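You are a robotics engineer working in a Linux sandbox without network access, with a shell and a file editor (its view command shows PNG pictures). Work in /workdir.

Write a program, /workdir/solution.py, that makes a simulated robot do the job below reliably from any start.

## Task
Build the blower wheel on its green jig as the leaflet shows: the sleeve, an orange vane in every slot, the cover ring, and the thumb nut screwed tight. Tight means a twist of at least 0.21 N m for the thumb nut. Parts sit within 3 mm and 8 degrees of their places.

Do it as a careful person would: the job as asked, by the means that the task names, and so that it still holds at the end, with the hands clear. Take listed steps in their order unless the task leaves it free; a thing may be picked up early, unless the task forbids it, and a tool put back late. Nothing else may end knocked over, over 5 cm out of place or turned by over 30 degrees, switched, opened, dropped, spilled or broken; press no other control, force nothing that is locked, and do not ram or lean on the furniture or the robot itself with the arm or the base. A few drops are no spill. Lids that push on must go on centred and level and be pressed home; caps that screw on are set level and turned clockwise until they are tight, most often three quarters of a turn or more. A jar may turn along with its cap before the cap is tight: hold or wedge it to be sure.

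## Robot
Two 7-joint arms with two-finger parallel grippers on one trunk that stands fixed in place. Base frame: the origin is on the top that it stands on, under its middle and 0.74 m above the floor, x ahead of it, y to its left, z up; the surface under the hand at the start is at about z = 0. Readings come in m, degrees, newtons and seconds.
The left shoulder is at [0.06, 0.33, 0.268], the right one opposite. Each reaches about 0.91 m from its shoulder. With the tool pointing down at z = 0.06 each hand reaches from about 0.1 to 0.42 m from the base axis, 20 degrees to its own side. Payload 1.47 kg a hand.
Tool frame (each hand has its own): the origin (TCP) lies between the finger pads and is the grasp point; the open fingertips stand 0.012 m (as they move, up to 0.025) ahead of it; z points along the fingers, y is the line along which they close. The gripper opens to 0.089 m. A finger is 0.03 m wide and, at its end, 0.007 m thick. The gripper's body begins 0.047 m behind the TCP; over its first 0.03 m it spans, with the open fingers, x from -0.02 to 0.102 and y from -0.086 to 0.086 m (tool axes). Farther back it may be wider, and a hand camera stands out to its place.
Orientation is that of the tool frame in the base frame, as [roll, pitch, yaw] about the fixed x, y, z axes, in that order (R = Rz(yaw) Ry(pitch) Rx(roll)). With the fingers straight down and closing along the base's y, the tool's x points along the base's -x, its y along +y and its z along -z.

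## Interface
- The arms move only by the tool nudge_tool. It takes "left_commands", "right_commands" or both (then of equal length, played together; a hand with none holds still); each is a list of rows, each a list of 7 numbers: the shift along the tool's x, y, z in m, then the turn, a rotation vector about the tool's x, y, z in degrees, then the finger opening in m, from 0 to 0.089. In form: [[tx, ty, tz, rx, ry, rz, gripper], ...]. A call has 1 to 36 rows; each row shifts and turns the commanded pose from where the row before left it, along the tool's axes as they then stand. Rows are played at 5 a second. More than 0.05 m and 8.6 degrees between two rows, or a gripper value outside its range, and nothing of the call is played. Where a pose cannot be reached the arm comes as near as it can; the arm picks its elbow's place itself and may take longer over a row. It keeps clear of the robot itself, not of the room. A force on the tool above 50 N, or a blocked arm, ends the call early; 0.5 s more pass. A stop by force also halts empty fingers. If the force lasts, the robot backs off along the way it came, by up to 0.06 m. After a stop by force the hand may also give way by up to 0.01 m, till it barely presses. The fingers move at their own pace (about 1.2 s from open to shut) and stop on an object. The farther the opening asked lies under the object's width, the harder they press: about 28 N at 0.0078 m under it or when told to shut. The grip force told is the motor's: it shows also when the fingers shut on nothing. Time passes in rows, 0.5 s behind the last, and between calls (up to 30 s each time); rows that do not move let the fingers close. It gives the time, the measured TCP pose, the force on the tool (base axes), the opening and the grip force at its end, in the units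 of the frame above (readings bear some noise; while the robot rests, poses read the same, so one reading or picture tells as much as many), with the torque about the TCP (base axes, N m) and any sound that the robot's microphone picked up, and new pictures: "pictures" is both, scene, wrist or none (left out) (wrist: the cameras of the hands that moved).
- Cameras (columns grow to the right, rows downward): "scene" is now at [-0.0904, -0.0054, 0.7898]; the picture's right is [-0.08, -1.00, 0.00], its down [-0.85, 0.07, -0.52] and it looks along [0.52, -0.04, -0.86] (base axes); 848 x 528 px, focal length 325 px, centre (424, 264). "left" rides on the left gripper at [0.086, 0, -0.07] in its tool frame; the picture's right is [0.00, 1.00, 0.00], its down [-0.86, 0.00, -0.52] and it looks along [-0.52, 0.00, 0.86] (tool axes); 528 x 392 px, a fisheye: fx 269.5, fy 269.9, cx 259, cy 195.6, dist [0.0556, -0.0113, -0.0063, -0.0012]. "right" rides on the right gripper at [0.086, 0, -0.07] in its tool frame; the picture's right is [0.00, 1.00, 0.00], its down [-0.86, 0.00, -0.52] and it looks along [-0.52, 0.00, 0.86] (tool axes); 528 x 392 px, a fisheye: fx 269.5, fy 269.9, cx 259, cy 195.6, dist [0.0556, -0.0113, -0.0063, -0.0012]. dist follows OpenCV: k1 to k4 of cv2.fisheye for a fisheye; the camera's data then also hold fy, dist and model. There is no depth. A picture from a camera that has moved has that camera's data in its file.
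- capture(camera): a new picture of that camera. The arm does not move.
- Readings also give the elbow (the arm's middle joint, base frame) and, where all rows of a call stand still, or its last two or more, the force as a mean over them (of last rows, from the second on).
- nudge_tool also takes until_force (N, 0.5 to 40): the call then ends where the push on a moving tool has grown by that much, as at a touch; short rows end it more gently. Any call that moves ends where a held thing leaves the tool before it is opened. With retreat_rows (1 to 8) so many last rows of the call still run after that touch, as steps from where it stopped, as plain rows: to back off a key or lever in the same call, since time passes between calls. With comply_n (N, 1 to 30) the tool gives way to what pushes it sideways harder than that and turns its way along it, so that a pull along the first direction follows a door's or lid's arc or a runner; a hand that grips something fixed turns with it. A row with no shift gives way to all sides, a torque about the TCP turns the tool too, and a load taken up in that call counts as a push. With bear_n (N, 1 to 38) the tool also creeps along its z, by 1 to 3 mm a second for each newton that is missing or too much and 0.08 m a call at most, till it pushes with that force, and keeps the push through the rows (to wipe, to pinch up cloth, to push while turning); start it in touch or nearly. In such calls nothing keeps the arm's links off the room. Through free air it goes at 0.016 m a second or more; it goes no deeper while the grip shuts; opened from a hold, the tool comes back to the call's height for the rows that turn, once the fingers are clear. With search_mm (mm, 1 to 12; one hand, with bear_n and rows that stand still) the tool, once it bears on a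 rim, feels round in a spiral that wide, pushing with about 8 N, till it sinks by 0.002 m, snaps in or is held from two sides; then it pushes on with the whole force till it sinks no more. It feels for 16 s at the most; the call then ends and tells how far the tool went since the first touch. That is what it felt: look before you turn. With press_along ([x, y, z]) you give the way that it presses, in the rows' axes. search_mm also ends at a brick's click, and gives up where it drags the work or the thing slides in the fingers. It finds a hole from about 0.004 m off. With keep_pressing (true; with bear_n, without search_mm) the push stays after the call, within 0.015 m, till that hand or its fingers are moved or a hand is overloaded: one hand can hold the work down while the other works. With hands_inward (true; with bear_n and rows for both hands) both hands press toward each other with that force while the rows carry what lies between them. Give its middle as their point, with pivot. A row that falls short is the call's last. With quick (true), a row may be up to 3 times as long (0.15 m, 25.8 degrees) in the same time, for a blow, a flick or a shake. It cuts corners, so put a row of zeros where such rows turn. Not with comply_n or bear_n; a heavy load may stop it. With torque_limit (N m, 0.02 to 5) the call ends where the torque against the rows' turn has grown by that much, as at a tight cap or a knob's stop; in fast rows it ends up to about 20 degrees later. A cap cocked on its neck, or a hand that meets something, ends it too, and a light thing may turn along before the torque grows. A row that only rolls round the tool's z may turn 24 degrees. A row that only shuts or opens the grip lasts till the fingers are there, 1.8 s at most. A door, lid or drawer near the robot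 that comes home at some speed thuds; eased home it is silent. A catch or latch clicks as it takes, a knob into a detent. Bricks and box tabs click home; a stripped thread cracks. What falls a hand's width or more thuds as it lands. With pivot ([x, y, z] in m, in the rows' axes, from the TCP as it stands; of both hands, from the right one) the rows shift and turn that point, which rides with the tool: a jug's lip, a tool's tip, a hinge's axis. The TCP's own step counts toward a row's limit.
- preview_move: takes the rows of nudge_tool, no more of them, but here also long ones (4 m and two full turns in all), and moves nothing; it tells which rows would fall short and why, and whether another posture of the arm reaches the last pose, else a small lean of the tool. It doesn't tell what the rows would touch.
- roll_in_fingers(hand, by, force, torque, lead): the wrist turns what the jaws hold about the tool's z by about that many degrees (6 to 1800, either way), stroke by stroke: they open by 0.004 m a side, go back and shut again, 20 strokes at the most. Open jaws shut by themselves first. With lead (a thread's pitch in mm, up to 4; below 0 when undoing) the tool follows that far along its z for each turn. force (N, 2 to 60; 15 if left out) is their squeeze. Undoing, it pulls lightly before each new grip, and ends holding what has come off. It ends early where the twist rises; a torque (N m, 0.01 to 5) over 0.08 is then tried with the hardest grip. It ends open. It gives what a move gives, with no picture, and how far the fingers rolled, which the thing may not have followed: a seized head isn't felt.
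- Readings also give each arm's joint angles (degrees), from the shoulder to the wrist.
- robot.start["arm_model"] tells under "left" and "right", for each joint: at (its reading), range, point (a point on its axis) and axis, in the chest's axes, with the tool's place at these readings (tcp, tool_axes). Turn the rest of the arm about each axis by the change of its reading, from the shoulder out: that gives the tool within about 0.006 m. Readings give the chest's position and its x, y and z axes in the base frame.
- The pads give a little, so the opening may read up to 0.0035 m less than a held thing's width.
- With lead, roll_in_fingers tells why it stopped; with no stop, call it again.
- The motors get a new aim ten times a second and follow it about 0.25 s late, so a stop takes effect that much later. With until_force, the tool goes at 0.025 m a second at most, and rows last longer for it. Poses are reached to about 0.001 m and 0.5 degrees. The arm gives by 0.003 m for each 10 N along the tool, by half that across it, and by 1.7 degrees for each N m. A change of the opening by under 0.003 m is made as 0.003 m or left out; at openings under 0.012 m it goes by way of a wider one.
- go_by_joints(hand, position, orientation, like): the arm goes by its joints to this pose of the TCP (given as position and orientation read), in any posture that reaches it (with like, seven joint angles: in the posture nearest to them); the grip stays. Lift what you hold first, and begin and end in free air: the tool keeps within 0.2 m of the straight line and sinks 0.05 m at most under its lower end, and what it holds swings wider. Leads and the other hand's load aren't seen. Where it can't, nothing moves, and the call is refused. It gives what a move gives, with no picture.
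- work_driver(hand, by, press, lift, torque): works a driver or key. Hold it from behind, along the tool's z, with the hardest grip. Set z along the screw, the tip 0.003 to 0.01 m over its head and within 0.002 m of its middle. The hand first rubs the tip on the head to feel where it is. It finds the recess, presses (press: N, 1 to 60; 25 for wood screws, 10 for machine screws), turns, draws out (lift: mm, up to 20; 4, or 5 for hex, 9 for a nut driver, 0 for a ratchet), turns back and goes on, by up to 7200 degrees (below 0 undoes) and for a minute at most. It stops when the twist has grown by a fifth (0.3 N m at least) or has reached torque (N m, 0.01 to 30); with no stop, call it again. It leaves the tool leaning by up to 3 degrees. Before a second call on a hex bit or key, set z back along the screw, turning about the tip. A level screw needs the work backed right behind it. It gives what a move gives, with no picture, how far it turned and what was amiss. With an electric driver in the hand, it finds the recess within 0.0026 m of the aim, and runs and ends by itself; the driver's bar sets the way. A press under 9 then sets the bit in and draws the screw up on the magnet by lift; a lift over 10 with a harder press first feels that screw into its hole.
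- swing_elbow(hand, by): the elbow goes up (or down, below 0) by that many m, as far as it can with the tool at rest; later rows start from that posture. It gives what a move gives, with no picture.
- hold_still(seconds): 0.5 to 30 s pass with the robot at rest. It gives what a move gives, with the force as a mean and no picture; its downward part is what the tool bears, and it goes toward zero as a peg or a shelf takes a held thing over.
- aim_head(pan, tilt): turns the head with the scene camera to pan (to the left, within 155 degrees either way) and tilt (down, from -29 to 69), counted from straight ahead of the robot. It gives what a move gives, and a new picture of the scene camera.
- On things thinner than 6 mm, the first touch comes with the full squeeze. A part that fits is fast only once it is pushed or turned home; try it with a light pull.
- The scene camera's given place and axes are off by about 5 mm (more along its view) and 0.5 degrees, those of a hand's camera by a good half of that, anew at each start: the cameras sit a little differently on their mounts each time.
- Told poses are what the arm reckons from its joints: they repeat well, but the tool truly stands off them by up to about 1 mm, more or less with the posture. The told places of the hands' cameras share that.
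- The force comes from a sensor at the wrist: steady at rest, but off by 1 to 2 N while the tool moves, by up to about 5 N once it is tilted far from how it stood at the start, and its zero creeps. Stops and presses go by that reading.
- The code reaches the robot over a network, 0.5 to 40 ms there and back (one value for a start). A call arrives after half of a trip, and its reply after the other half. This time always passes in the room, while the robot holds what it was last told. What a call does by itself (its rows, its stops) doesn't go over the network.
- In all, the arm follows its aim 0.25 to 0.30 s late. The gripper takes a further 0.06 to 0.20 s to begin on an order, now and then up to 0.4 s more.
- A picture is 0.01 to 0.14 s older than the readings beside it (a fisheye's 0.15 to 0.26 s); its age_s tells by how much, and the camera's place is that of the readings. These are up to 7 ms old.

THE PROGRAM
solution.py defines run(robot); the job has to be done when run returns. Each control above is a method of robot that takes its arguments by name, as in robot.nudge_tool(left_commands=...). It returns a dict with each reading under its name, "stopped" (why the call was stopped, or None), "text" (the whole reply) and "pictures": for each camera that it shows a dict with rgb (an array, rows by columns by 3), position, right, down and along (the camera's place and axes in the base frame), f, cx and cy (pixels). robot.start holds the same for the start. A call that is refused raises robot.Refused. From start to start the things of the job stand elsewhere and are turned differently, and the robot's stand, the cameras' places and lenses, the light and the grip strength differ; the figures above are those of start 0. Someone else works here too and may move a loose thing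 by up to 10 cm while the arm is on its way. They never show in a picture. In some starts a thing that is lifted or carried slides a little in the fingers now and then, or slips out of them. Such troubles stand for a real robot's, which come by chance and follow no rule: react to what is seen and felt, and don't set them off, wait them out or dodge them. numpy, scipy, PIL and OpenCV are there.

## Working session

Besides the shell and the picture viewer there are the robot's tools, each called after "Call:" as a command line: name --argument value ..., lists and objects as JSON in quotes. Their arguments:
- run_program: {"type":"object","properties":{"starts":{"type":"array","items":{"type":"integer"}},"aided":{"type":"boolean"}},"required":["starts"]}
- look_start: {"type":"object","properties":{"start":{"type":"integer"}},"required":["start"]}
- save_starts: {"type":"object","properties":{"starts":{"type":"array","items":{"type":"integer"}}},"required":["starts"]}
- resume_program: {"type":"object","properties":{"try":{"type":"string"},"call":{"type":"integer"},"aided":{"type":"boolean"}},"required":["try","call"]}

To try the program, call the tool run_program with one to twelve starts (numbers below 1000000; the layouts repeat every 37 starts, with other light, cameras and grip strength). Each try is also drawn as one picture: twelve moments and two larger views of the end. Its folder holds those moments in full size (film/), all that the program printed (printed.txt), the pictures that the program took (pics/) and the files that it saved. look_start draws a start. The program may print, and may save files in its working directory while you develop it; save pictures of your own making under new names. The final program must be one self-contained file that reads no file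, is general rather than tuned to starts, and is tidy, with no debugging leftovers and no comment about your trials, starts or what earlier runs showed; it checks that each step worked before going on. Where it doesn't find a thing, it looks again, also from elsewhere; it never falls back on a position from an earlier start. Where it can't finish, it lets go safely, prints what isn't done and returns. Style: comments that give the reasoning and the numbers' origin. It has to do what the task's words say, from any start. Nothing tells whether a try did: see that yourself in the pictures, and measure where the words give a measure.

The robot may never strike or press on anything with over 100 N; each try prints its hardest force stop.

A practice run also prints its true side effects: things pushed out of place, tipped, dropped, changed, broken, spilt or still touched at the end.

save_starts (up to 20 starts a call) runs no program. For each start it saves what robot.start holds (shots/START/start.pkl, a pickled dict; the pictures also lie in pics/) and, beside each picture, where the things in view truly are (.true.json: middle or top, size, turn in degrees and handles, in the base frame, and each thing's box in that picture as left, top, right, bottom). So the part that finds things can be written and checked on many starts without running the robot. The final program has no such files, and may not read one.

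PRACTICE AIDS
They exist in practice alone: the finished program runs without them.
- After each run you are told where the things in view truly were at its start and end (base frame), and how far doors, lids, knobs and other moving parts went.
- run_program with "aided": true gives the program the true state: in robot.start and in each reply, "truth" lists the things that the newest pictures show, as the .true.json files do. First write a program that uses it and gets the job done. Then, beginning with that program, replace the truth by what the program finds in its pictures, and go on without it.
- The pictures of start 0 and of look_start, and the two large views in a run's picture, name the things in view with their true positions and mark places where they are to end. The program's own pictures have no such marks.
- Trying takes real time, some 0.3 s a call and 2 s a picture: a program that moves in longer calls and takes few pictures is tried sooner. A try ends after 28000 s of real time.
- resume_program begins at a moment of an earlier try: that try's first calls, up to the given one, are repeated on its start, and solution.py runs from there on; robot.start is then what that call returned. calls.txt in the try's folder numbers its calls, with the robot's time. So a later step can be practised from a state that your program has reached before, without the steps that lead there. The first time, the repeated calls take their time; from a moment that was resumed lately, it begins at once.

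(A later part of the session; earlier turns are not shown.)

```bash
cd /workdir; n(){ echo "== $1"; grep -E "^(NOTE|TRUE|TROUBLE|CRASH)" runs/037_start$1/log.txt | sed -E 's/NOTE //; s/ +/ /g; s/\[ /[/g; s/ \]/]/g; s/\.0([],])/\1/g' | grep -v -E "^(top|rolled None|upright|racked|spots)" | cut -c1-${4:-120} | sed -n "$2,$3p"; }; n 12 1 26; n 5 1 24 200
```

```text
== 12
dev drop 2 [270.9 -413.9 164.6]
TROUBLE dev
TRUE [([234, -408, 15], 0, 90)]
fit [234.22 -406.65 15.5] len [-0. 1. -0.01] n [-0.01 0.01 1.] 1.0 1.0 [162, 180, 204]
pinch ready ax 0 lean -15 roll 0 op 38.0 short -1.14 rise -0.22
pinch failed 0.0327
TRUE [([234, -408, 15], 0, 90)]
fit [234.26 -406.63 15.77] len [0. 1. 0.] n [-0.01 -0. 1.] 1.0 1.0 [158, 178, 208]
pinch ready ax 0 lean -24 roll 0 op 38.0 short -1.55 rise -0.59
pinch failed 0.0331
TRUE [([234, -408, 15], 0, 90)]
fit [234.27 -406.72 15.64] len [-0. 1. 0.01] n [-0.01 -0.01 1.] 1.0 1.0 [160, 178, 210]
pinch ready ax 0 lean -15 roll 0 op 38.0 short -0.21 rise -0.39
pinch failed 0.0323
TRUE [([234, -408, 15], 0, 90)]
fit [234.39 -406.63 15.91] len [-0. 1. 0.01] n [-0.02 -0.01 1.] 1.0 1.0 [162, 178, 208]
pinch ready ax 0 lean -24 roll 0 op 38.0 short -0.88 rise -0.6
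pinch failed 0.0327
TRUE [([234, -408, 15], 0, 90)]
fit [234.3 -406.71 15.83] len [-0. 1. -0.] n [-0.01 0. 1.] 1.0 1.0 [160, 180, 210]
pinch ax 0 lean 15 roll 0 op 38.0 short -0.49 rise -0.61
pinch failed 0.0319
TRUE [([234, -408, 15], 0, 90)]
fit [234.15 -406.67 15.56] len [-0. 1. 0.] n [0. -0. 1.] 1.0 1.0 [208, 178, 162]
pinch ax 0 lean 28 roll 0 op 38.0 short -0.21 rise -0.49
TRUE [([372, -59, 1], 42, 90)]
== 5
dev drop 3 [280.2 -320.1 164.5]
TROUBLE dev
TRUE [([179, -339, 25], 0, 73), ([210, -365, 15], -123, 90)]
TRUE [([179, -339, 25], 0, 73), ([210, -365, 15], -123, 90)]
fit [209.68 -365.03 15.91] len [0.84 -0.55 -0.01] n [0.02 0.01 1.] 1.0 1.0 [87, 109, 148]
no pinch
TROUBLE a move was cut short (stopped in row 4 (right hand): the force on the tool passed its limit at 50 N (the readings are from after the stop); the commanded pose is now the measured one)
TRUE [([163, -360, 7], -89, 90), ([211, -365, 13], -123, 98)]
fit [163.38 -359.66 6.47] len [0.99 0.03 -0.13] n [0.13 -0.04 0.99] 0.55 0.99 [251, 137, 140]
no pinch
TRUE [([163, -360, 7], -89, 90), ([211, -365, 13], -123, 98)]
fit [211.19 -365.25 14.65] len [-0.86 0.5 -0.11] n [0.03 0.25 0.97] 0.62 1.0 [307, 243, 281]
pinch ax 2 lean 28 roll -7 op 54.0 short -0.08 rise -1.32
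TRUE [([164, -359, 7], -87, 90), ([338, -60, 1], -135, 90)]
fit [337.89 -59.34 1.11] len [-0.71 0.71 -0.01] n [0.04 0.02 -1.] 1.0 0.95 [186, 150, 182]
pinch ready ax 0 lean -15 roll 0 op 38.0 short 0.03 rise 0.0
vise 0.002 [0.2 0.2 1.3]
TRUE [([164, -359, 7], -87, 90), ([175, -153, 46], -115, 180)]
fit [164.13 -358.9 8.] len [1. 0.05 0.02] n [-0.02 -0. 1.] 0.91 0.98 [152, 124, 196]
no pinch
TROUBLE a fallen vane cannot be found or reached
TRUE [([164, -359, 7], -87, 90), ([175, -153, 46], -115, 180)]
fit [164.16 -358.71 7.7] len [1. 0.05 0.01] n [-0.01 -0. 1.] 0.92 0.98 [156, 126, 196]
no pinch
```

```bash
cd /workdir && n(){ echo "== $1"; grep -E "^(NOTE|TRUE|TROUBLE|CRASH)" runs/037_start$1/log.txt | sed -E 's/NOTE //; s/ +/ /g; s/\[ /[/g; s/ \]/]/g; s/\.0([],])/\1/g' | grep -v -E "^(top|rolled None|upright|racked|spots)" | cut -c1-${4:-120} | sed -n "$2,$3p"; }; n 12 27 44; grep -E "NOTE pinch" runs/037_start12/log.txt | awk '{print $3,$4,$5,$6,$7}' | sort | uniq -c | sort -rn | head; echo; grep -B14 -m1 "TROUBLE a move" runs/037_start5/log.txt | sed -E 's/ +/ /g; s/T=.*op=/op=/; s/q7=[^ ]*//' | cut -c1-170; grep -E "count|racked" runs/037_start5/log.txt | head -3
```

```text
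== 12
fit [371.75 -58.27 1.91] len [0.67 -0.74 0.] n [-0.02 -0.01 1.] 1.0 0.96 [184, 150, 182]
pinch ax 2 lean -15 roll 0 op 54.0 short 1.25 rise -0.56
TRUE [([372, -60, 1], 41, 90)]
fit [371.56 -59.4 1.96] len [0.66 -0.75 0.] n [-0.01 -0. 1.] 1.0 0.96 [184, 148, 184]
pinch ax 2 lean -15 roll 0 op 54.0 short 1.13 rise -0.79
TRUE [([372, -59, 1], 41, 90)]
fit [372.06 -58.98 2.1] len [-0.66 0.75 -0.] n [0.05 0.04 -1.] 1.0 0.96 [184, 148, 182]
pinch ax 2 lean -15 roll 0 op 54.0 short 1.22 rise -0.23
TRUE [([372, -59, 1], 41, 90)]
fit [371.59 -58.42 1.94] len [-0.65 0.76 -0.] n [-0.02 -0.01 1.] 1.0 0.96 [182, 146, 184]
pinch ax 2 lean -15 roll 0 op 54.0 short 1.47 rise -0.52
TRUE [([372, -59, 1], 41, 90)]
fit [371.65 -58.52 2.41] len [-0.65 0.76 -0.] n [-0.05 -0.04 1.] 1.0 0.96 [184, 150, 182]
pinch ax 2 lean -15 roll 0 op 54.0 short 1.45 rise -0.57
TRUE [([372, -59, 1], 41, 90)]
fit [372.17 -58.48 1.76] len [-0.65 0.76 -0.] n [-0.04 -0.03 1.] 1.0 0.96 [182, 146, 184]
pinch ax 2 lean -15 roll 0 op 54.0 short 1.48 rise -0.05
TRUE [([373, -59, 1], 41, 90)]
    101 ax 2 lean -15 roll
      2 ready ax 0 lean -24
      2 ready ax 0 lean -15
      2 failed 0.0327   
      1 failed 0.0331   
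      1 failed 0.0323   
      1 failed 0.0319   
      1 ax 2 lean 15 roll
      1 ax 0 lean 28 roll
      1 ax 0 lean 15 roll

 179 t=368 p=[224.6 -66. 87.7] y=126 l=0 e=[0.3 0.1 0.5] F=[-0.8 -0.1 -0.6] op=0.002  
 VANE 3 lean 0
 180 t=371 p=[224.8 -66.2 77.1] y=126 l=0 e=[ 0.5 -0.1 4.9] F=[-0.4 -0.7 0.4] op=0.002  stopped in row 16 (right hand): the force on the tool changed by as much as was as
 left -0.1
 181 t=372 p=[224.8 -66.2 77.1] y=126 l=0 e=[0. 0. 0.] F=[-0.8 -0.5 -0.1] op=0.002  
 182 look vseat
 sunk [ 0.0001 -0.0063] [-0.39 0.31 0.1 ]
 183 t=374 p=[224.8 -66.2 77. ] y=126 l=0 e=[ 0. 0. -0.1] F=[-0.4 0.2 -0.6] op=0.012  
 184 t=375 p=[225.1 -65.9 106.8] y=126 l=0 e=[ 0.3 0.3 -0.3] F=[-0.4 -0.4 -0.6] op=0.012  
 186 t=376 p=[224.7 -65.7 165. ] y=126 l=0 e=[-0.1 0.5 0. ] F=[-0.4 0.2 -0.5] op=0.012  
 187 t=382 p=[ 189.7 -338.4 82.7] y=0 l=14 e=[-0.8 0.6 -0.1] F=[-0.6 0. -0.5] op=0.024  
 188 t=384 p=[ 190.2 -338.9 57.5] y=0 l=14 e=[-0.3 0.2 -0.3] F=[-0.4 -0.2 -0.8] op=0.024  
 189 t=385 p=[ 189.7 -339. 58.5] y=0 l=14 e=[-0.7 -0. 0.8] F=[-2. -0.6 3.2] op=0.002  
 190 t=387 p=[ 189.8 -338.9 66.6] y=0 l=14 e=[-0.7 0.2 -3.2] F=[-0.7 0. -0.4] op=0.0  stopped in row 4 (right hand): the force on the tool passed its limit at 50 N (the r
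TROUBLE a move was cut short (stopped in row 4 (right hand): the force on the tool passed its limit at 50 N (the readings are from after the stop); the commanded pose is 
   count [[1.0, 1.0, 1.0], [1.0, 1.0, 1.0], [1.0, 1.0, 1.0], [0.8, 0.9, 0.8], [0.0, 0.0, 0.0], [1.0, 1.0, 1.0], [1.0, 0.4, 1.0], [1.0, 1.0, 1.0], [1.0, 1.0, 1.0], [1.0, 0.3, 1.0], [1.0, 1.0, 1.0], [1.0, 1.0, 1.0]]
   count [[0.0, 0.0, 0.0], [0.0, 0.0, 0.0], [0.0, 0.0, 0.0], [0.0, 0.0, 0.0], [0.0, 0.0, 0.0], [0.0, 0.0, 0.0], [0.0, 0.0, 0.0], [0.0, 0.0, 0.0], [0.0, 0.0, 0.0], [0.0, 0.0, 0.0], [0.0, 0.0, 0.0], [0.0, 0.0, 0.0]]
NOTE racked 11 filled 0
```

```bash
cd /workdir && awk '/NOTE fit.*164.13/{a=1} a' runs/037_start5/log.txt | head -60 | sed -E 's/ +/ /g' | cut -c1-230 | uniq -c | head -12; n(){ echo "== $1"; grep -E "^(NOTE|TRUE|TROUBLE|CRASH)" runs/037_start$1/log.txt | sed -E 's/NOTE //; s/ +/ /g; s/\[ /[/g; s/ \]/]/g; s/\.0([],])/\1/g' | grep -v -E "^(top|rolled None|upright|racked|spots)" | cut -c1-${4:-120} | sed -n "$2,$3p"; }; n 27 1 30; n 35 12 48 250
```

```text
      1 NOTE fit [ 164.13 -358.9 8. ] len [1. 0.05 0.02] n [-0.02 -0. 1. ] 0.91 0.98 [152, 124, 196]
      1  preview: 17 right hand would fall short: row 9, 10, 12, 13 (row 9: the arm would meet the robot's body; short by 0.05 m and 0.0 degrees; another posture of the arm reaches the last pose)
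      1  preview: 17 right hand would fall short: row 9, 10, 11, 12, 13 (row 9: the arm would meet the robot's body; short by 0.058 m and 0.0 degrees; another posture of the arm reaches the last pose)
      1  preview: 17 right hand would fall short: row 9, 10, 12, 13 (row 9: the arm would meet the robot's body; short by 0.047 m and 0.0 degrees; another posture of the arm reaches the last pose)
      1  preview: 17 right hand would fall short: row 9, 10, 12, 13 (row 9: the arm would meet the robot's body; short by 0.049 m and 0.0 degrees; another posture of the arm reaches the last pose)
      1  preview: 17 right hand would fall short: row 8, 9, 10, 11, 12, 13 (row 8: the arm would meet the robot's body; short by 0.007 m and 1.0 degrees; another posture of the arm reaches the last pose)
      1  preview: 17 right hand would fall short: row 9, 10, 12, 13 (row 9: the arm would meet the robot's body; short by 0.051 m and 0.0 degrees; another posture of the arm reaches the last pose)
      1  preview: 17 right hand would fall short: row 9, 10, 11, 12, 13 (row 9: the arm would meet the robot's body; short by 0.06 m and 0.0 degrees; another posture of the arm reaches the last pose)
      1  preview: 17 right hand would fall short: row 9, 10, 12, 13 (row 9: the arm would meet the robot's body; short by 0.049 m and 0.0 degrees; another posture of the arm reaches the last pose)
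      1  preview: 17 right hand would fall short: row 9, 10, 12, 13 (row 9: the arm would meet the robot's body; short by 0.051 m and 0.0 degrees; another posture of the arm reaches the last pose)
      1  preview: 17 right hand would fall short: row 9, 10, 11, 12, 13 (row 9: the arm would meet the robot's body; short by 0.06 m and 0.0 degrees; another posture of the arm reaches the last pose)
      1  preview: 17 right hand would fall short: row 9, 10, 12, 13 (row 9: the arm would meet the robot's body; short by 0.044 m and 0.0 degrees; another posture of the arm reaches the last pose)
== 27
dev drop 6 [333.6 -175. 165.2]
TROUBLE dev
TRUE [([323, -268, 1], 125, 90)]
fit [323.23 -267.62 1.29] len [0.82 0.58 0.02] n [0.01 -0.04 1.] 0.98 0.98 [138, 174, 194]
no pinch
clearing 10
clearing 9
TRUE [([323, -268, 1], 125, 90)]
fit [323.16 -267.54 1.72] len [0.82 0.57 0.01] n [0.02 -0.05 1.] 0.98 0.98 [154, 180, 194]
no pinch
clearing 11
TRUE [([323, -268, 1], 125, 90)]
fit [323.09 -267.46 1.47] len [0.82 0.58 0.01] n [0.02 -0.04 1.] 0.98 0.98 [192, 182, 150]
no pinch
TROUBLE it slipped out of the fingers
TRUE [([396, -264, 1], 101, 90), ([323, -268, 1], 125, 90)]
fit [323.12 -267.5 1.24] len [-0.82 -0.57 -0.02] n [0.01 -0.05 1.] 0.97 0.98 [141, 178, 192]
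no pinch
clearing 10
clearing 9
TRUE [([396, -264, 1], 101, 90), ([323, -268, 1], 125, 90)]
fit [323.25 -267.63 1.5] len [0.82 0.58 0.02] n [0.01 -0.05 1.] 0.96 0.98 [152, 182, 192]
no pinch
clearing 11
TROUBLE a vane does not go back into the rack
TRUE [([396, -264, 1], 101, 90), ([323, -268, 1], 125, 90)]
fit [372.95 -59.77 22.32] len [-0. -0.01 -1.] n [-0.64 0.77 -0.] 0.98 0.98 [124, 27, 125]
pinch ax 1 lean -15 roll 0 op 14.0 short -1.77 rise -1.48
TRUE [([396, -264, 1], 101, 90), ([323, -268, 1], 125, 90), ([371, -74, 1], 17, 90)]
fit [370.95 -73.41 1.05] len [-0.29 0.96 -0.] n [-0.03 -0.01 1.] 1.0 0.97 [156, 182, 194]
== 35
TRUE [([292, -355, 27], 0, 14), ([290, -350, 27], 0, 5)]
fit [292.31 -353.97 28.48] len [0.03 0.36 0.93] n [0.01 -0.93 0.36] 0.9 1.0 [0, 100, 70]
pinch ax 0 lean -24 roll 0 op 38.0 short -2.05 rise 0.0
pinch failed 0.0
TRUE [([292, -373, 20], 0, 53), ([290, -352, 27], 0, 5), ([290, -390, 27], 0, 5)]
fit [291.74 -374.22 22.21] len [-0.04 0.77 -0.64] n [0.06 0.64 0.76] 0.78 1.0 [36, 110, 91]
no pinch
TROUBLE it slipped out of the fingers
TRUE [([291, -376, 13], 0, 75), ([283, -353, 15], -6, 90)]
fit [288.51 -377.05 20.67] len [-0.15 0.97 0.18] n [0.03 -0.17 0.98] 0.46 0.99 [153, 168, 168]
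pinch ax 0 lean -15 roll 0 op 38.0 short -0.73 rise -2.0
pinch failed 0.0
TRUE [([295, -376, 13], 0, 74), ([280, -349, 15], -21, 90)]
fit [287.7 -370.03 30.18] len [-0.36 0.93 0.1] n [-0.02 0.1 -1.] 0.11 0.93 [312, 310, 336]
TROUBLE it slipped out of the fingers
TRUE [([295, -376, 13], 0, 74), ([280, -349, 15], -21, 90)]
fit [285.72 -364.7 34.52] len [-0.32 0.95 0.] n [-0.07 -0.03 1.] 0.11 0.94 [326, 322, 320]
TRUE [([295, -376, 13], 0, 74), ([280, -349, 15], -21, 90)]
fit [295.08 -376.44 13.43] len [0. 0.96 -0.29] n [0.01 0.29 0.96] 0.65 1.0 [194, 202, 201]
pinch ax 0 lean 15 roll 0 op 38.0 short -0.53 rise -0.46
pinch failed 0.0
TRUE [([288, -376, 13], 0, 74), ([280, -349, 15], -21, 90)]
fit [285.35 -375.55 21.74] len [-0.15 0.97 0.17] n [0.05 -0.17 0.98] 0.27 0.99 [297, 272, 296]
TRUE [([288, -376, 13], 0, 74), ([280, -349, 15], -21, 90)]
fit [283.64 -371.36 24.35] len [-0.17 0.99 0.01] n [0.03 -0.01 1.] 0.18 0.99 [304, 292, 296]
TRUE [([288, -376, 13], 0, 74), ([280, -349, 15], -21, 90)]
fit [286.82 -375.86 17.3] len [-0.04 1. -0.02] n [0.01 0.03 1.] 0.6 0.99 [184, 181, 185]
pinch ready ax 0 lean -15 roll 0 op 38.0 short -0.96 rise -2.0
pinch failed 0.008
TROUBLE a move was cut short (the arm fell short)
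TRUE [([281, -375, 12], -72, 90), ([276, -348, 15], -4, 90)]
fit [278.23 -367.12 20.97] len [-0.23 0.97 0.09] n [0.04 -0.09 1.] 0.21 1.0 [278, 282, 310]
TROUBLE a fallen vane cannot be found or reached
TRUE [([281, -375, 12], -72, 90), ([276, -348, 15], -4, 90)]
fit [279.05 -367.23 20.61] len [-0.28 0.95 0.13] n [0.04 -0.12 0.99] 0.24 1.0 [280, 282, 308]
TROUBLE a fallen vane cannot be found or reached
TRUE [([281, -375, 12], -72, 90), ([276, -348, 15], -4, 90)]
```

```bash
cd /workdir; ls; ls dev; cat dev/build.sh; wc -l dev/p*.py
```

```text
__pycache__
dev
pics
runs
shots
solution.py
start0
tab.py
build.sh
chk.py
crop.py
dl.py
e1.py
g1.py
g2.py
g3.py
geo.py
held.py
lib0.py
mk.py
mont.py
notes.sh
p1_v2.py
p1_v4.py
p1_vision.py
p2_motion.py
p3_job.py
p3_job_v1.py
p3_job_v2.py
p3_job_v3.py
p3_job_v4.py
rep.py
strays.py
t1.py
t2.py
t3.py
#!/bin/bash
# build.sh [final | "python dict of practice drops"]
cd /workdir
cat dev/p1_vision.py dev/p2_motion.py dev/p3_job.py > solution.py
if [ "$1" = final ]; then sed -i -E "/# dev$/d; s/\.look\('[a-z]*'\)/.look()/g; s/def look\(self, tag=''\)/def look(self)/" solution.py
elif [ -n "$1" ]; then echo "PLAN = $1" >> solution.py; fi
python3 -m py_compile solution.py && (python3 -m pyflakes solution.py 2>/dev/null; wc -l solution.py)
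   477 dev/p1_v2.py
   658 dev/p1_v4.py
   701 dev/p1_vision.py
   160 dev/p2_motion.py
   926 dev/p3_job.py
   318 dev/p3_job_v1.py
   408 dev/p3_job_v2.py
   705 dev/p3_job_v3.py
   805 dev/p3_job_v4.py
  5158 total
```

```bash
cd /workdir; sed -n 1,420p dev/p3_job.py
```

```text
# ------------------------------------------------------------------ keeping clear

# A finger's thickness at several places along the tool's z; the last ones are its links.
FINGER = np.array([(0.007, TIP), (0.010, 0.005), (0.018, -0.020), (0.034, -0.036), (0.042, -0.050)])


def hand_outline(opening, step=0.015):
    """Points on the gripper in its tool frame: fingers, their links, palm, camera and wrist."""
    across = np.arange(-0.015, 0.0151, step)
    profile = [p for a, b in zip(FINGER, FINGER[1:]) for p in np.linspace(a, b, int(np.linalg.norm(b - a) / step) + 2)]
    points = [(x, side * (opening / 2 + share * y), z) for x in across for side in (-1, 1) for y, z in profile for share in (0, 0.5, 1)]
    points += [(x, y, z) for x in np.arange(0.102, -0.02, -step) for y in across * 5 / 3 for z in (-0.047, -0.09)]
    points += [(*(0.055 * heading(a)[:2]), z) for a in range(0, 360, 30) for z in (-0.08, -0.14, -0.20, -0.27)]
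    return np.array(points)


def lifted(pose):
    """The pose raised to travel height; less beside the shoulder, where the wrist would meet the upper arm."""
    return pose.at(max(pose.place[2], np.interp(apart(pose.place, SHOULDER), (0.11, 0.15), (0.115, TRAVEL))))


def leaflet_gap(points, leaflet):
    foot, direction = leaflet
    back, left = (points - foot) @ heading(direction), (points - foot) @ heading(direction + 90)
    front = (points[..., 2] * LEAFLET_RUN - back * LEAFLET_HEIGHT) / np.hypot(LEAFLET_RUN, LEAFLET_HEIGHT)
    # The next kit's leaflet goes on where this one ends on the left.
    return np.max([front, -left - LEAFLET_WIDTH / 2, points[..., 2] - LEAFLET_HEIGHT], axis=0)


class Relief:
    """A height map round one place, fine enough to fit fingertips in between things."""
    STEP, REACH = 0.001, 0.18

    def __init__(self, place, posts, boxes, views):
        grid = level_grid(square(place, self.REACH), 0.0, self.STEP)
        self.corner = grid[0, 0, :2]
        # The jig's lugs are known only by their colour.
        height = 0.006 * np.median([view.sample(view.green, grid + 0.006 * UP) for view in views], axis=0).round()
        for middle, radius, top in posts:
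            height = np.maximum(height, top * (np.linalg.norm(grid[..., :2] - middle[:2], axis=-1) < radius))
        for box in boxes:
            inside = (abs((grid - box.middle) @ box.axes[:, :2]) < box.half[:2]).all(-1)
            height = np.maximum(height, (box.middle[2] + box.half[2]) * inside)
        self.maps = {spare: cv2.dilate(np.float32(height), cv2.getStructuringElement(cv2.MORPH_ELLIPSE, (2 * spare + 1,) * 2))
                     for spare in (0, 1, 2, 4)}

    def sunk(self, points, spare=0):
        """How deep the lowest of the points lies in things that are made wider by so many mm."""
        cells = np.clip(np.rint((points[..., :2] - self.corner) / self.STEP).astype(int), 0, min(self.maps[0].shape) - 1)
        return (self.maps[spare][cells[..., 0], cells[..., 1]] - points[..., 2]).max(-1)


def pad_contact(faces, pose):
    """Area in square mm of the smaller of the two patches where the pads would meet these faces."""
    x, _, z = np.moveaxis((faces - pose.place) @ pose.axes, -1, 0)
    return ((abs(x) < 0.015) & (z < TIP)).sum(1).min() / 4


def tip_lag(opening):
    """The fingers swing on links, so their tips stand back as they open (measured by touch)."""
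    return np.interp(opening, (0.03, 0.036, 0.045, 0.06), (0.0, 0.0006, 0.0018, 0.004))


@dataclass(frozen=True)
class Turnover:
    """How a fallen thing is taken so that the left hand can get hold of its free end and turn it."""
    grips: tuple  # the axes of its box along which it can be gripped
    leans: tuple  # of the right hand, toward the free end
    edge: float  # how far the right fingers' edge stands from the thing's middle, toward the free end
    turn: float


# Fingertips that stand flat on the table tend to ride over a 2 mm edge; their corners hold it.
VANE_TURNOVER = Turnover((0, 1, 2), (-15, -24), -0.008, 90.0)
TURNOVERS = {SLEEVE: Turnover((0, 2), (0,), -0.008, 90.0), NUT: Turnover((0,), (0,), 0.004, 180.0)}


@dataclass(frozen=True)
class Pinch:
    """One way to take a fallen thing."""
    box: Box
    axis: int  # the box's axis along which the fingers close
    lean: float
    pose: Pose
    inward: np.ndarray  # the direction in which the fingers go in
    opening: float
    ready: bool  # whether the left hand can take it over as it is


def plan_pinches(boxes, turnover, relief, failed):
    """Ways to take a thing that is one of these boxes, best first; failed lists the kinds that did not hold."""
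    options = []
    backs = np.arange(0.0, 0.02, 0.0005)
    for box, axis, side, lean in product(boxes, turnover.grips, (1, -1), {*turnover.leans, -15, 15, 28, 42}):
        y = side * box.axes[:, axis]
        if abs(y[2]) > 0.65:
            continue
        x = np.cross(UP, y) / np.hypot(y[0], y[1])
        y = y if abs(y[2]) > 0.06 else np.cross(x, UP)  # less of a slope is the picture's error
        inward = np.cross(x, y)
        axes = Rotation.from_rotvec(-np.radians(lean) * y).as_matrix() @ np.column_stack([x, y, inward])
        corner = np.array([0.015 if lean > 0 else -0.015, 0, TIP])  # the fingers' lowest
        base = posed(box.middle + 0.008 * inward - axes @ corner, axes, bearing(box.middle - SHOULDER))
        faces = np.array([box.face(axis, 1), box.face(axis, -1)])
        for spare, play in ((4, 0.012), (2, 0.008), (1, 0.005)):
            opening = 2 * box.half[axis] + play
            points = np.r_[hand_outline(opening, 0.003), hand_outline(2 * box.half[axis], 0.005)] @ axes.T
            for step in range(-11, 9):
                pose = base.moved((0.003 * step - turnover.edge) * x)
                clear = relief.sunk(pose.place + points - backs[:, None, None] * inward, spare) < 0.0003
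                pose = pose.moved(-backs[clear.argmax()] * inward)
                contact = pad_contact(faces, pose) if clear.any() and pose.in_reach else 0
                if contact > 3:
                    ready = abs(box.axes[2, 1]) > 0.995 and axis == 0 and lean in turnover.leans and step == 0
                    cost = (abs(lean) / 60 + abs(y[2]) + abs(pose.winding) / 600 + 20 * abs(0.003 * step - turnover.edge)
                            - min(contact / 20, 1) - spare / 4 - 3 * ready + 2 * failed.count((axis, lean)))
                    options.append((cost, Pinch(box, axis, lean, pose, inward, opening, ready)))
    return [pinch for _, pinch in sorted(options, key=lambda option: option[0])]


# ------------------------------------------------------------------ the job

LEFT_REST = Pose(np.array([0.25, 0.45, 0.34]), 0.0)  # off the bench, on the left arm's own side
LEFT_ENTRY = Pose(np.array([0.30, 0.20, 0.30]), 0.0)


class Builder:
    def __init__(self, robot):
        self.robot = robot
        self.hand, self.left = Hand(robot, "right"), Hand(robot, "left")
        self.mount = np.zeros(6)
        self.scene = self.disc = self.leaflet = self.rack = None
        self.turn = 0.0
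        self.loose = {}  # part: middle of its top, where it was last seen
        self.racked = []  # middles of the feet of the vanes in the rack
        self.filled = []  # numbers of the slots that hold a vane
        self.mounted = []
        self.wheel_top = POCKET_TOP  # height of the wheel's rim so far
        self.carrying = False
        self.lost_at = None  # after a trouble: where what was carried left the hand
        DROP['b'] = self  # dev
        self.failed_pinches = []
        self.surveys = 0

    # ---- looking and getting about

    def look(self, tag=''):
        reply = self.robot.capture(camera="right")
        save(reply, self, tag)  # dev
        return View(reply["pictures"]["right"], self.mount)

    def fixtures(self, skip=None):
        """The round things on the bench, as upright cylinders: (middle, radius, height)."""
        posts = [(SHOULDER, 0.063, 0.015), (SHOULDER, 0.05, 0.4), (np.zeros(3), 0.045, 0.8),
                 (self.disc, 0.086, 0.012), (self.disc, DISC_RADIUS, DISC_TOP), (self.disc, SLEEVE.radius, SPINDLE_TOP)]
        for part, place in self.loose.items():
            if part is not skip:
                posts += [(place, part.radius, part.height)] + [(place, RING_OUTER, RING_PLATE)] * (part is RING)
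        return posts

    def posts(self, skip=None):
        """All that stands on the bench, the rack and the wheel roughly taken as cylinders too."""
        return (self.fixtures(skip) + [(self.disc, 0.085, DISC_TOP), (self.disc, DISC_RADIUS, self.wheel_top), (self.disc, 0.015, 0.1)]
                + [(foot, VANE_WIDTH / 2, RACK_FLOOR + VANE_HEIGHT) for foot in self.racked]
                + [(foot, 0.024, RACK_TOP) for foot in rack_feet(self.rack)])

    def vanes(self):
        return ([standing(foot, self.rack[2]) for foot in self.racked]
                + [standing(*slot_pose(self.disc, self.turn, k)) for k in self.filled])

    def relief(self, place, views):
        boxes = [standing(at_height(self.rack, 0), self.rack[2], (*RACK_PLATE, RACK_FLOOR))]
        boxes += [standing(foot, self.rack[2], (*POCKET, RACK_TOP - RACK_FLOOR)) for foot in rack_feet(self.rack)]
        boxes += [standing(*slot_pose(self.disc, self.turn, k), (*POCKET, POCKET_TOP - DISC_TOP)) for k in range(SLOTS)]
        cover = [(self.disc, RING_OUTER, RING.seat + RING_PLATE)] * (RING in self.mounted)
        return Relief(place, self.fixtures() + cover, boxes + self.vanes(), views)

    def clearance(self, pose, opening, skip=None):
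        points = pose.place + hand_outline(opening) @ pose.axes.T
        gaps = [np.maximum(np.linalg.norm(points[:, :2] - middle[:2], axis=1) - radius, points[:, 2] - height).min()
                for middle, radius, height in self.posts(skip)]
        return min(*gaps, leaflet_gap(points, self.leaflet).min())

    def roomy(self, pose):
        """The nearest upright pose where the hand can turn all round, clear of leaflet and shoulder."""
        place = at_height(pose.place, max(pose.place[2], TRAVEL))
        if self.leaflet:
            foot, direction = self.leaflet
            sweep = 0.12 - (place[2] + 0.047) * LEAFLET_RUN / LEAFLET_HEIGHT
            if place[2] < 0.23:
                place = place - heading(direction) * max((place - foot) @ heading(direction) + sweep + 0.02, 0)
        reach = apart(place, SHOULDER)
        place = at_height(SHOULDER + (place - SHOULDER) * max(0.22 / reach, 1), place[2])
        return Pose(place, pose.yaw)

    def way(self, start, goal, stride=1):
        """Poses that lead up, over and down to the goal."""
        up, over = lifted(start), lifted(goal)
        stops = [up, over]
        if apart(start.place, goal.place) > 0.06 or abs(start.yaw - goal.yaw) > 20:
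            stops = [up, self.roomy(up), self.roomy(over), over]
        return [up] + [pose for a, b in zip(stops, stops[1:]) for pose in arc(a, b, stride)] + [goal]

    def travel(self, goal, opening=None, rest=0):
        if opening is not None and self.hand.place[2] < 0.11:
            self.hand.go(lifted(self.hand.pose))  # the fingers spread only once they are clear
        self.hand.go(*self.way(self.hand.pose, goal), opening=opening, rest=rest)

    def can_visit(self, *goals):
        stops = [self.hand.pose, *goals]
        return self.hand.reaches([pose for a, b in zip(stops, stops[1:]) for pose in self.way(a, b, stride=4)])

    def move_left(self, *goals, opening=None):
        stops = [self.left.pose, *goals]
        self.left.go(*(pose for a, b in zip(stops, stops[1:]) for pose in arc(a, b, shoulder=self.left.shoulder)), opening=opening)

    # ---- finding out where things are

    def survey(self):
        """Three overlapping views of the bench, from above the leaflet's top edge; each time from other places."""
        views, aside = [], (0.0, 0.06, -0.06)[self.surveys % 3]
        self.surveys += 1
        for y in sorted((-0.40, -0.19, 0.03), reverse=bool(self.hand.place[1] > -0.19)):
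            self.travel(Pose(np.array([0.35, y + aside, 0.25]), 0.0), WIDE, rest=3)
            views.append(self.look('survey'))
        return views

    def look_round(self, place):
        """Three close views of this place from different sides; from nearer the jig where the arm cannot get over it."""
        views = []
        for side in sorted((-115, 0, 115), reverse=bool(self.hand.pose.winding < 0)):
            for share in (0.0, 0.25, 0.5, 1.0):
                pose = self.roomy(Pose(at_height(place + share * (self.disc - place), 0), 0.0))
                pose = replace(pose, yaw=bearing(pose.place - SHOULDER) + side)
                if share == 1.0 or self.can_visit(pose, self.roomy(Pose(self.disc, 0.0))):
                    break
            self.travel(pose, WIDE, rest=3)
            views.append(self.look('round'))
        return views

    def make_room(self):
        """The left hand starts over the bench and the right beside it: change that, passing above the leaflet."""
        self.left.go(self.left.pose.moved([-0.03, 0, 0]).at(0.34))
        self.move_left(Pose(np.array([0.34, 0.1, 0.34]), -90.0), LEFT_REST)
        self.scene = View(self.robot.capture(camera="scene")["pictures"]["scene"])
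        start = self.hand.pose.at(0.32)
        self.hand.go(start, *arc(start, Pose(np.array([0.35, -0.40, 0.30]), 0.0)))

    def find_kit(self):
        views = self.survey()
        jigs = [jig for jig in map(spot_jig, views + [self.scene]) if jig is not None]
        if not jigs:
            raise Trouble("the green jig is not to be seen")
        jig = np.median(jigs, axis=0)
        self.leaflet = fit_leaflet([self.scene] + views, jig)
        if self.leaflet is None:
            raise Trouble("the leaflet, which the hand must keep clear of, is not to be seen")

        # Views from all round tell the camera's shift; the far ones tell how it is turned.
        near = []
        for yaw in (-70, 10, 90, 170):
            self.travel(Pose(at_height(jig, 0.14) - 0.025 * heading(yaw), yaw), rest=3)
            near.append(self.look('disc'))
        jig = np.median([jig] + [place for place in map(spot_jig, near) if place is not None], axis=0)
        views = near + views
        self.disc, self.turn, mount, share = fit_disc(views, jig, 0.0, self.mount, calibrate=True)
        log('disc', mm(self.disc), self.turn, mm(mount[:3]), np.degrees(mount[3:]), share)  # dev
        if share < 0.3:
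            raise Trouble("the disc's rim is not seen well enough")
        self.mount = mount
        for view in views:
            view.set_mount(mount)
        self.rack = fit_rack(views, lambda p: (leaflet_gap(p, self.leaflet) > 0.01) & (np.linalg.norm(p - self.disc, axis=-1) > 0.09))
        if self.rack is None:
            raise Trouble("the rack of vanes is not to be seen")
        self.racked = [foot for foot in rack_feet(self.rack) if any(vane_shows(view, foot, self.rack[2]) > 0.8 for view in views)]
        log('rack', mm(self.rack[:2]), self.rack[2], len(self.racked))  # dev
        for part in (RING, NUT, SLEEVE):
            taken = [(self.disc, 0.09)] + [(foot, 0.02) for foot in rack_feet(self.rack)]
            taken += [(place, 0.058 if other is RING else 0.02) for other, place in self.loose.items() if part is SLEEVE]
            spots = self.spots(part, views, taken)
            if spots:
                self.loose[part] = spots[0]

    def on_bench(self, points):
        """Whether these places belong to this kit: the table ends 0.355 m right of the jig, the next kit begins 0.31 m left of it."""
        points = points * [1, 1, 0]
        return ((np.linalg.norm(points - SHOULDER, axis=-1) > 0.068) & (leaflet_gap(points, self.leaflet) > 0.005)
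                & (abs(points[..., 1] - self.disc[1] + 0.03) < 0.325))

    def spots(self, part, views, taken=()):
        """Places where the part seems to stand, first those that most views agree on; taken lists circles to leave out."""
        found = []
        for view in views:
            for score, place in spot_part(view, part):
                if self.on_bench(place) and all(apart(place, middle) > radius for middle, radius in taken):
                    place, bore, outline = measure_top(view, part, place)
                    found.append((score + bore * outline, place))
        votes = [(sum(s for s, other in found if apart(place, other) < 0.008), score, place) for score, place in found]
        log(part.name, [(round(v, 2), round(s, 2), *mm(p)[:2].round()) for v, s, p in votes])  # dev
        spots = []
        for total, _, place in sorted(votes, key=lambda vote: vote[:2], reverse=True):
            if total > 0.6 and all(apart(place, other) > 0.02 for other in spots):
                spots.append(place)
        return spots

    def locate(self, part):
        """If the part's place is not known, search the bench for it, and stand it up if it has fallen over."""
        def measure(views, near):
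            top = fit_upright(views, part, near)
            log('TRUE', TRUE(self, part.name))  # dev
            if top is not None:
                self.loose[part] = top
                spots.clear()
                return []
            return fit_lying_sleeve(views, near, self.on_bench) if part is SLEEVE else fit_flipped_nut(views, near)

        if part in self.loose:
            return
        views = self.survey()
        spots = self.spots(part, views)[:4]
        if part is SLEEVE:
            spots += spot_lying_sleeve(views, self.on_bench)
        if self.lost_at is not None:
            spots.sort(key=lambda spot: apart(spot, self.lost_at))
        log('NOTE spots', [mm(s[:2]).round().tolist() for s in spots])  # dev
        if part is RING:
            self.level_ring(spots)
        elif (middle := self.turn_up(spots, measure, TURNOVERS[part])) is not None:
            self.stand_aside(part, self.take_from_left(part, middle))
        elif part is SLEEVE and part not in self.loose:
            # One that slipped right over the spindle has found its own way down.
            if self.grip_on_spindle(SLEEVE, SLEEVE.seat + SLEEVE.height):
                self.mounted.append(SLEEVE)
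            self.release(0.012)
        if part not in [*self.loose, *self.mounted]:
            raise Trouble(f"the {part.name} cannot be found or reached")

    def sight(self, view, part, near, within, axes):
        """The middle of the part's top, which must still be near there."""
        top, bore, outline = measure_top(view, part, near, within, axes)
        log('   sight', part.name, mm(near), mm(top - near), round(bore, 2), round(outline, 2))  # dev
        if bore < 0.4 or bore + outline < 0.75:
            raise Trouble(f"the {part.name} is no longer where it was seen")
        return top

    # ---- sleeve, ring and nut

    def plan_pick(self, part, least, axes=np.eye(3)):
        """A pose for taking the part that leaves the least room, its lean from the part's axis and a finger opening; or None."""
        top, options = self.loose[part], []
        for lean, yaw, play in product((0, 8, 14, 20, 26, 32), range(0, 360, 15), (0.02, 0.012)):
            pose = posed(top, axes @ Pose(top, yaw, lean).axes, bearing(top - SHOULDER))
            # A leaning fingertip's lower corner must not come nearer to the table.
            pose = pose.moved(-(part.hold - 0.015 * np.sin(np.radians(lean))) * axes[:, 2] - TIP * pose.axes[:, 2])
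            room = self.clearance(pose, 2 * part.radius + play, part)
            if pose.in_reach and room > least:
                cost = lean / 10 + abs(pose.winding) / 300 - 100 * min(room, 0.02) - 60 * play
                options.append((cost, pose, lean, 2 * part.radius + play))
        for _, pose, lean, opening in sorted(options, key=lambda option: option[0])[:80]:
            if self.can_visit(pose, self.roomy(pose)):
                return pose, lean, opening
        return None

    def pick(self, part, least=0.002, axes=np.eye(3)):
        """Take the part from where it stands.

        Returns the middle of its top in the tool frame, the lean at which the hand holds it upright,
        and for the ring a spoke's angle to the hand.
        """
        hand, up = self.hand, axes[:, 2]
        plan = self.plan_pick(part, least, axes)
        top = self.loose.pop(part)  # if anything goes wrong from here on, it is looked for anew
        if plan is None:
            raise Trouble(f"the {part.name} lies out of reach")
        grasp, lean, opening = plan
        self.travel(grasp.moved(0.06 * up), opening, rest=3)
        view = self.look('hover')
        seen = self.sight(view, part, top, 0.012, axes)
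        spoke = spoke_angle(view, at_height(seen, RING_PLATE)) if part is RING else 0.0
        grasp = grasp.moved(seen - top)
        hand.go(grasp.moved(0.05 * up))
        if hand.lower(grasp, step=0.004) > 0.001:
            raise Trouble(f"the fingers meet something on their way round the {part.name}")
        hand.follow([], rest=3)
        self.sight(self.look('down'), part, seen, 0.004, axes)
        hand.grip(0.0)
        if abs(hand.opening - 2 * part.radius) > 0.004:
            raise Trouble(f"the fingers did not get hold of the {part.name}")
        self.carrying = True
        log('   grip', hand.reply['right_grip_force'])  # dev
        held = (seen - hand.felt_place) @ hand.felt_axes
        hand.go(grasp.moved(0.01 * UP), step=0.004)
        DROP['armed'] = DROP['plan'].get(part.name, 0) > 0 and axes[2, 2] == 1; DROP['plan'][part.name] = DROP['plan'].get(part.name, 0) - DROP['armed']  # dev
        return held, lean, spoke - grasp.yaw

    def sink(self, seat, force, slack, search):
        """Lower what is held to its seat, feeling round for the hole if it is caught; returns the way left."""
        hand = self.hand
        left = hand.lower(seat.moved(-0.005 * UP), force, step=0.001) - 0.005
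        log('   left', mm(left))  # dev
        if left > slack:
            hand.follow([], rest=2, bear_n=6, search_mm=search, press_along=[float(v) for v in -UP @ hand.axes])
            left = hand.felt_place[2] - seat.place[2]
            log('   searched', mm((hand.felt_place - seat.place) @ seat.axes))  # dev
        return left

    def release(self, play):
        self.hand.grip(min(self.hand.opening + play, WIDE))
        self.carrying = False

    def put_down(self, pose):
        """Lower what is held till it touches, at about this pose, and leave it there."""
        self.travel(pose.moved(0.035 * UP))
        self.hand.lower(pose.moved(-0.015 * UP), 3, step=0.001)
        self.release(0.012)
        self.hand.go(lifted(self.hand.pose))
```

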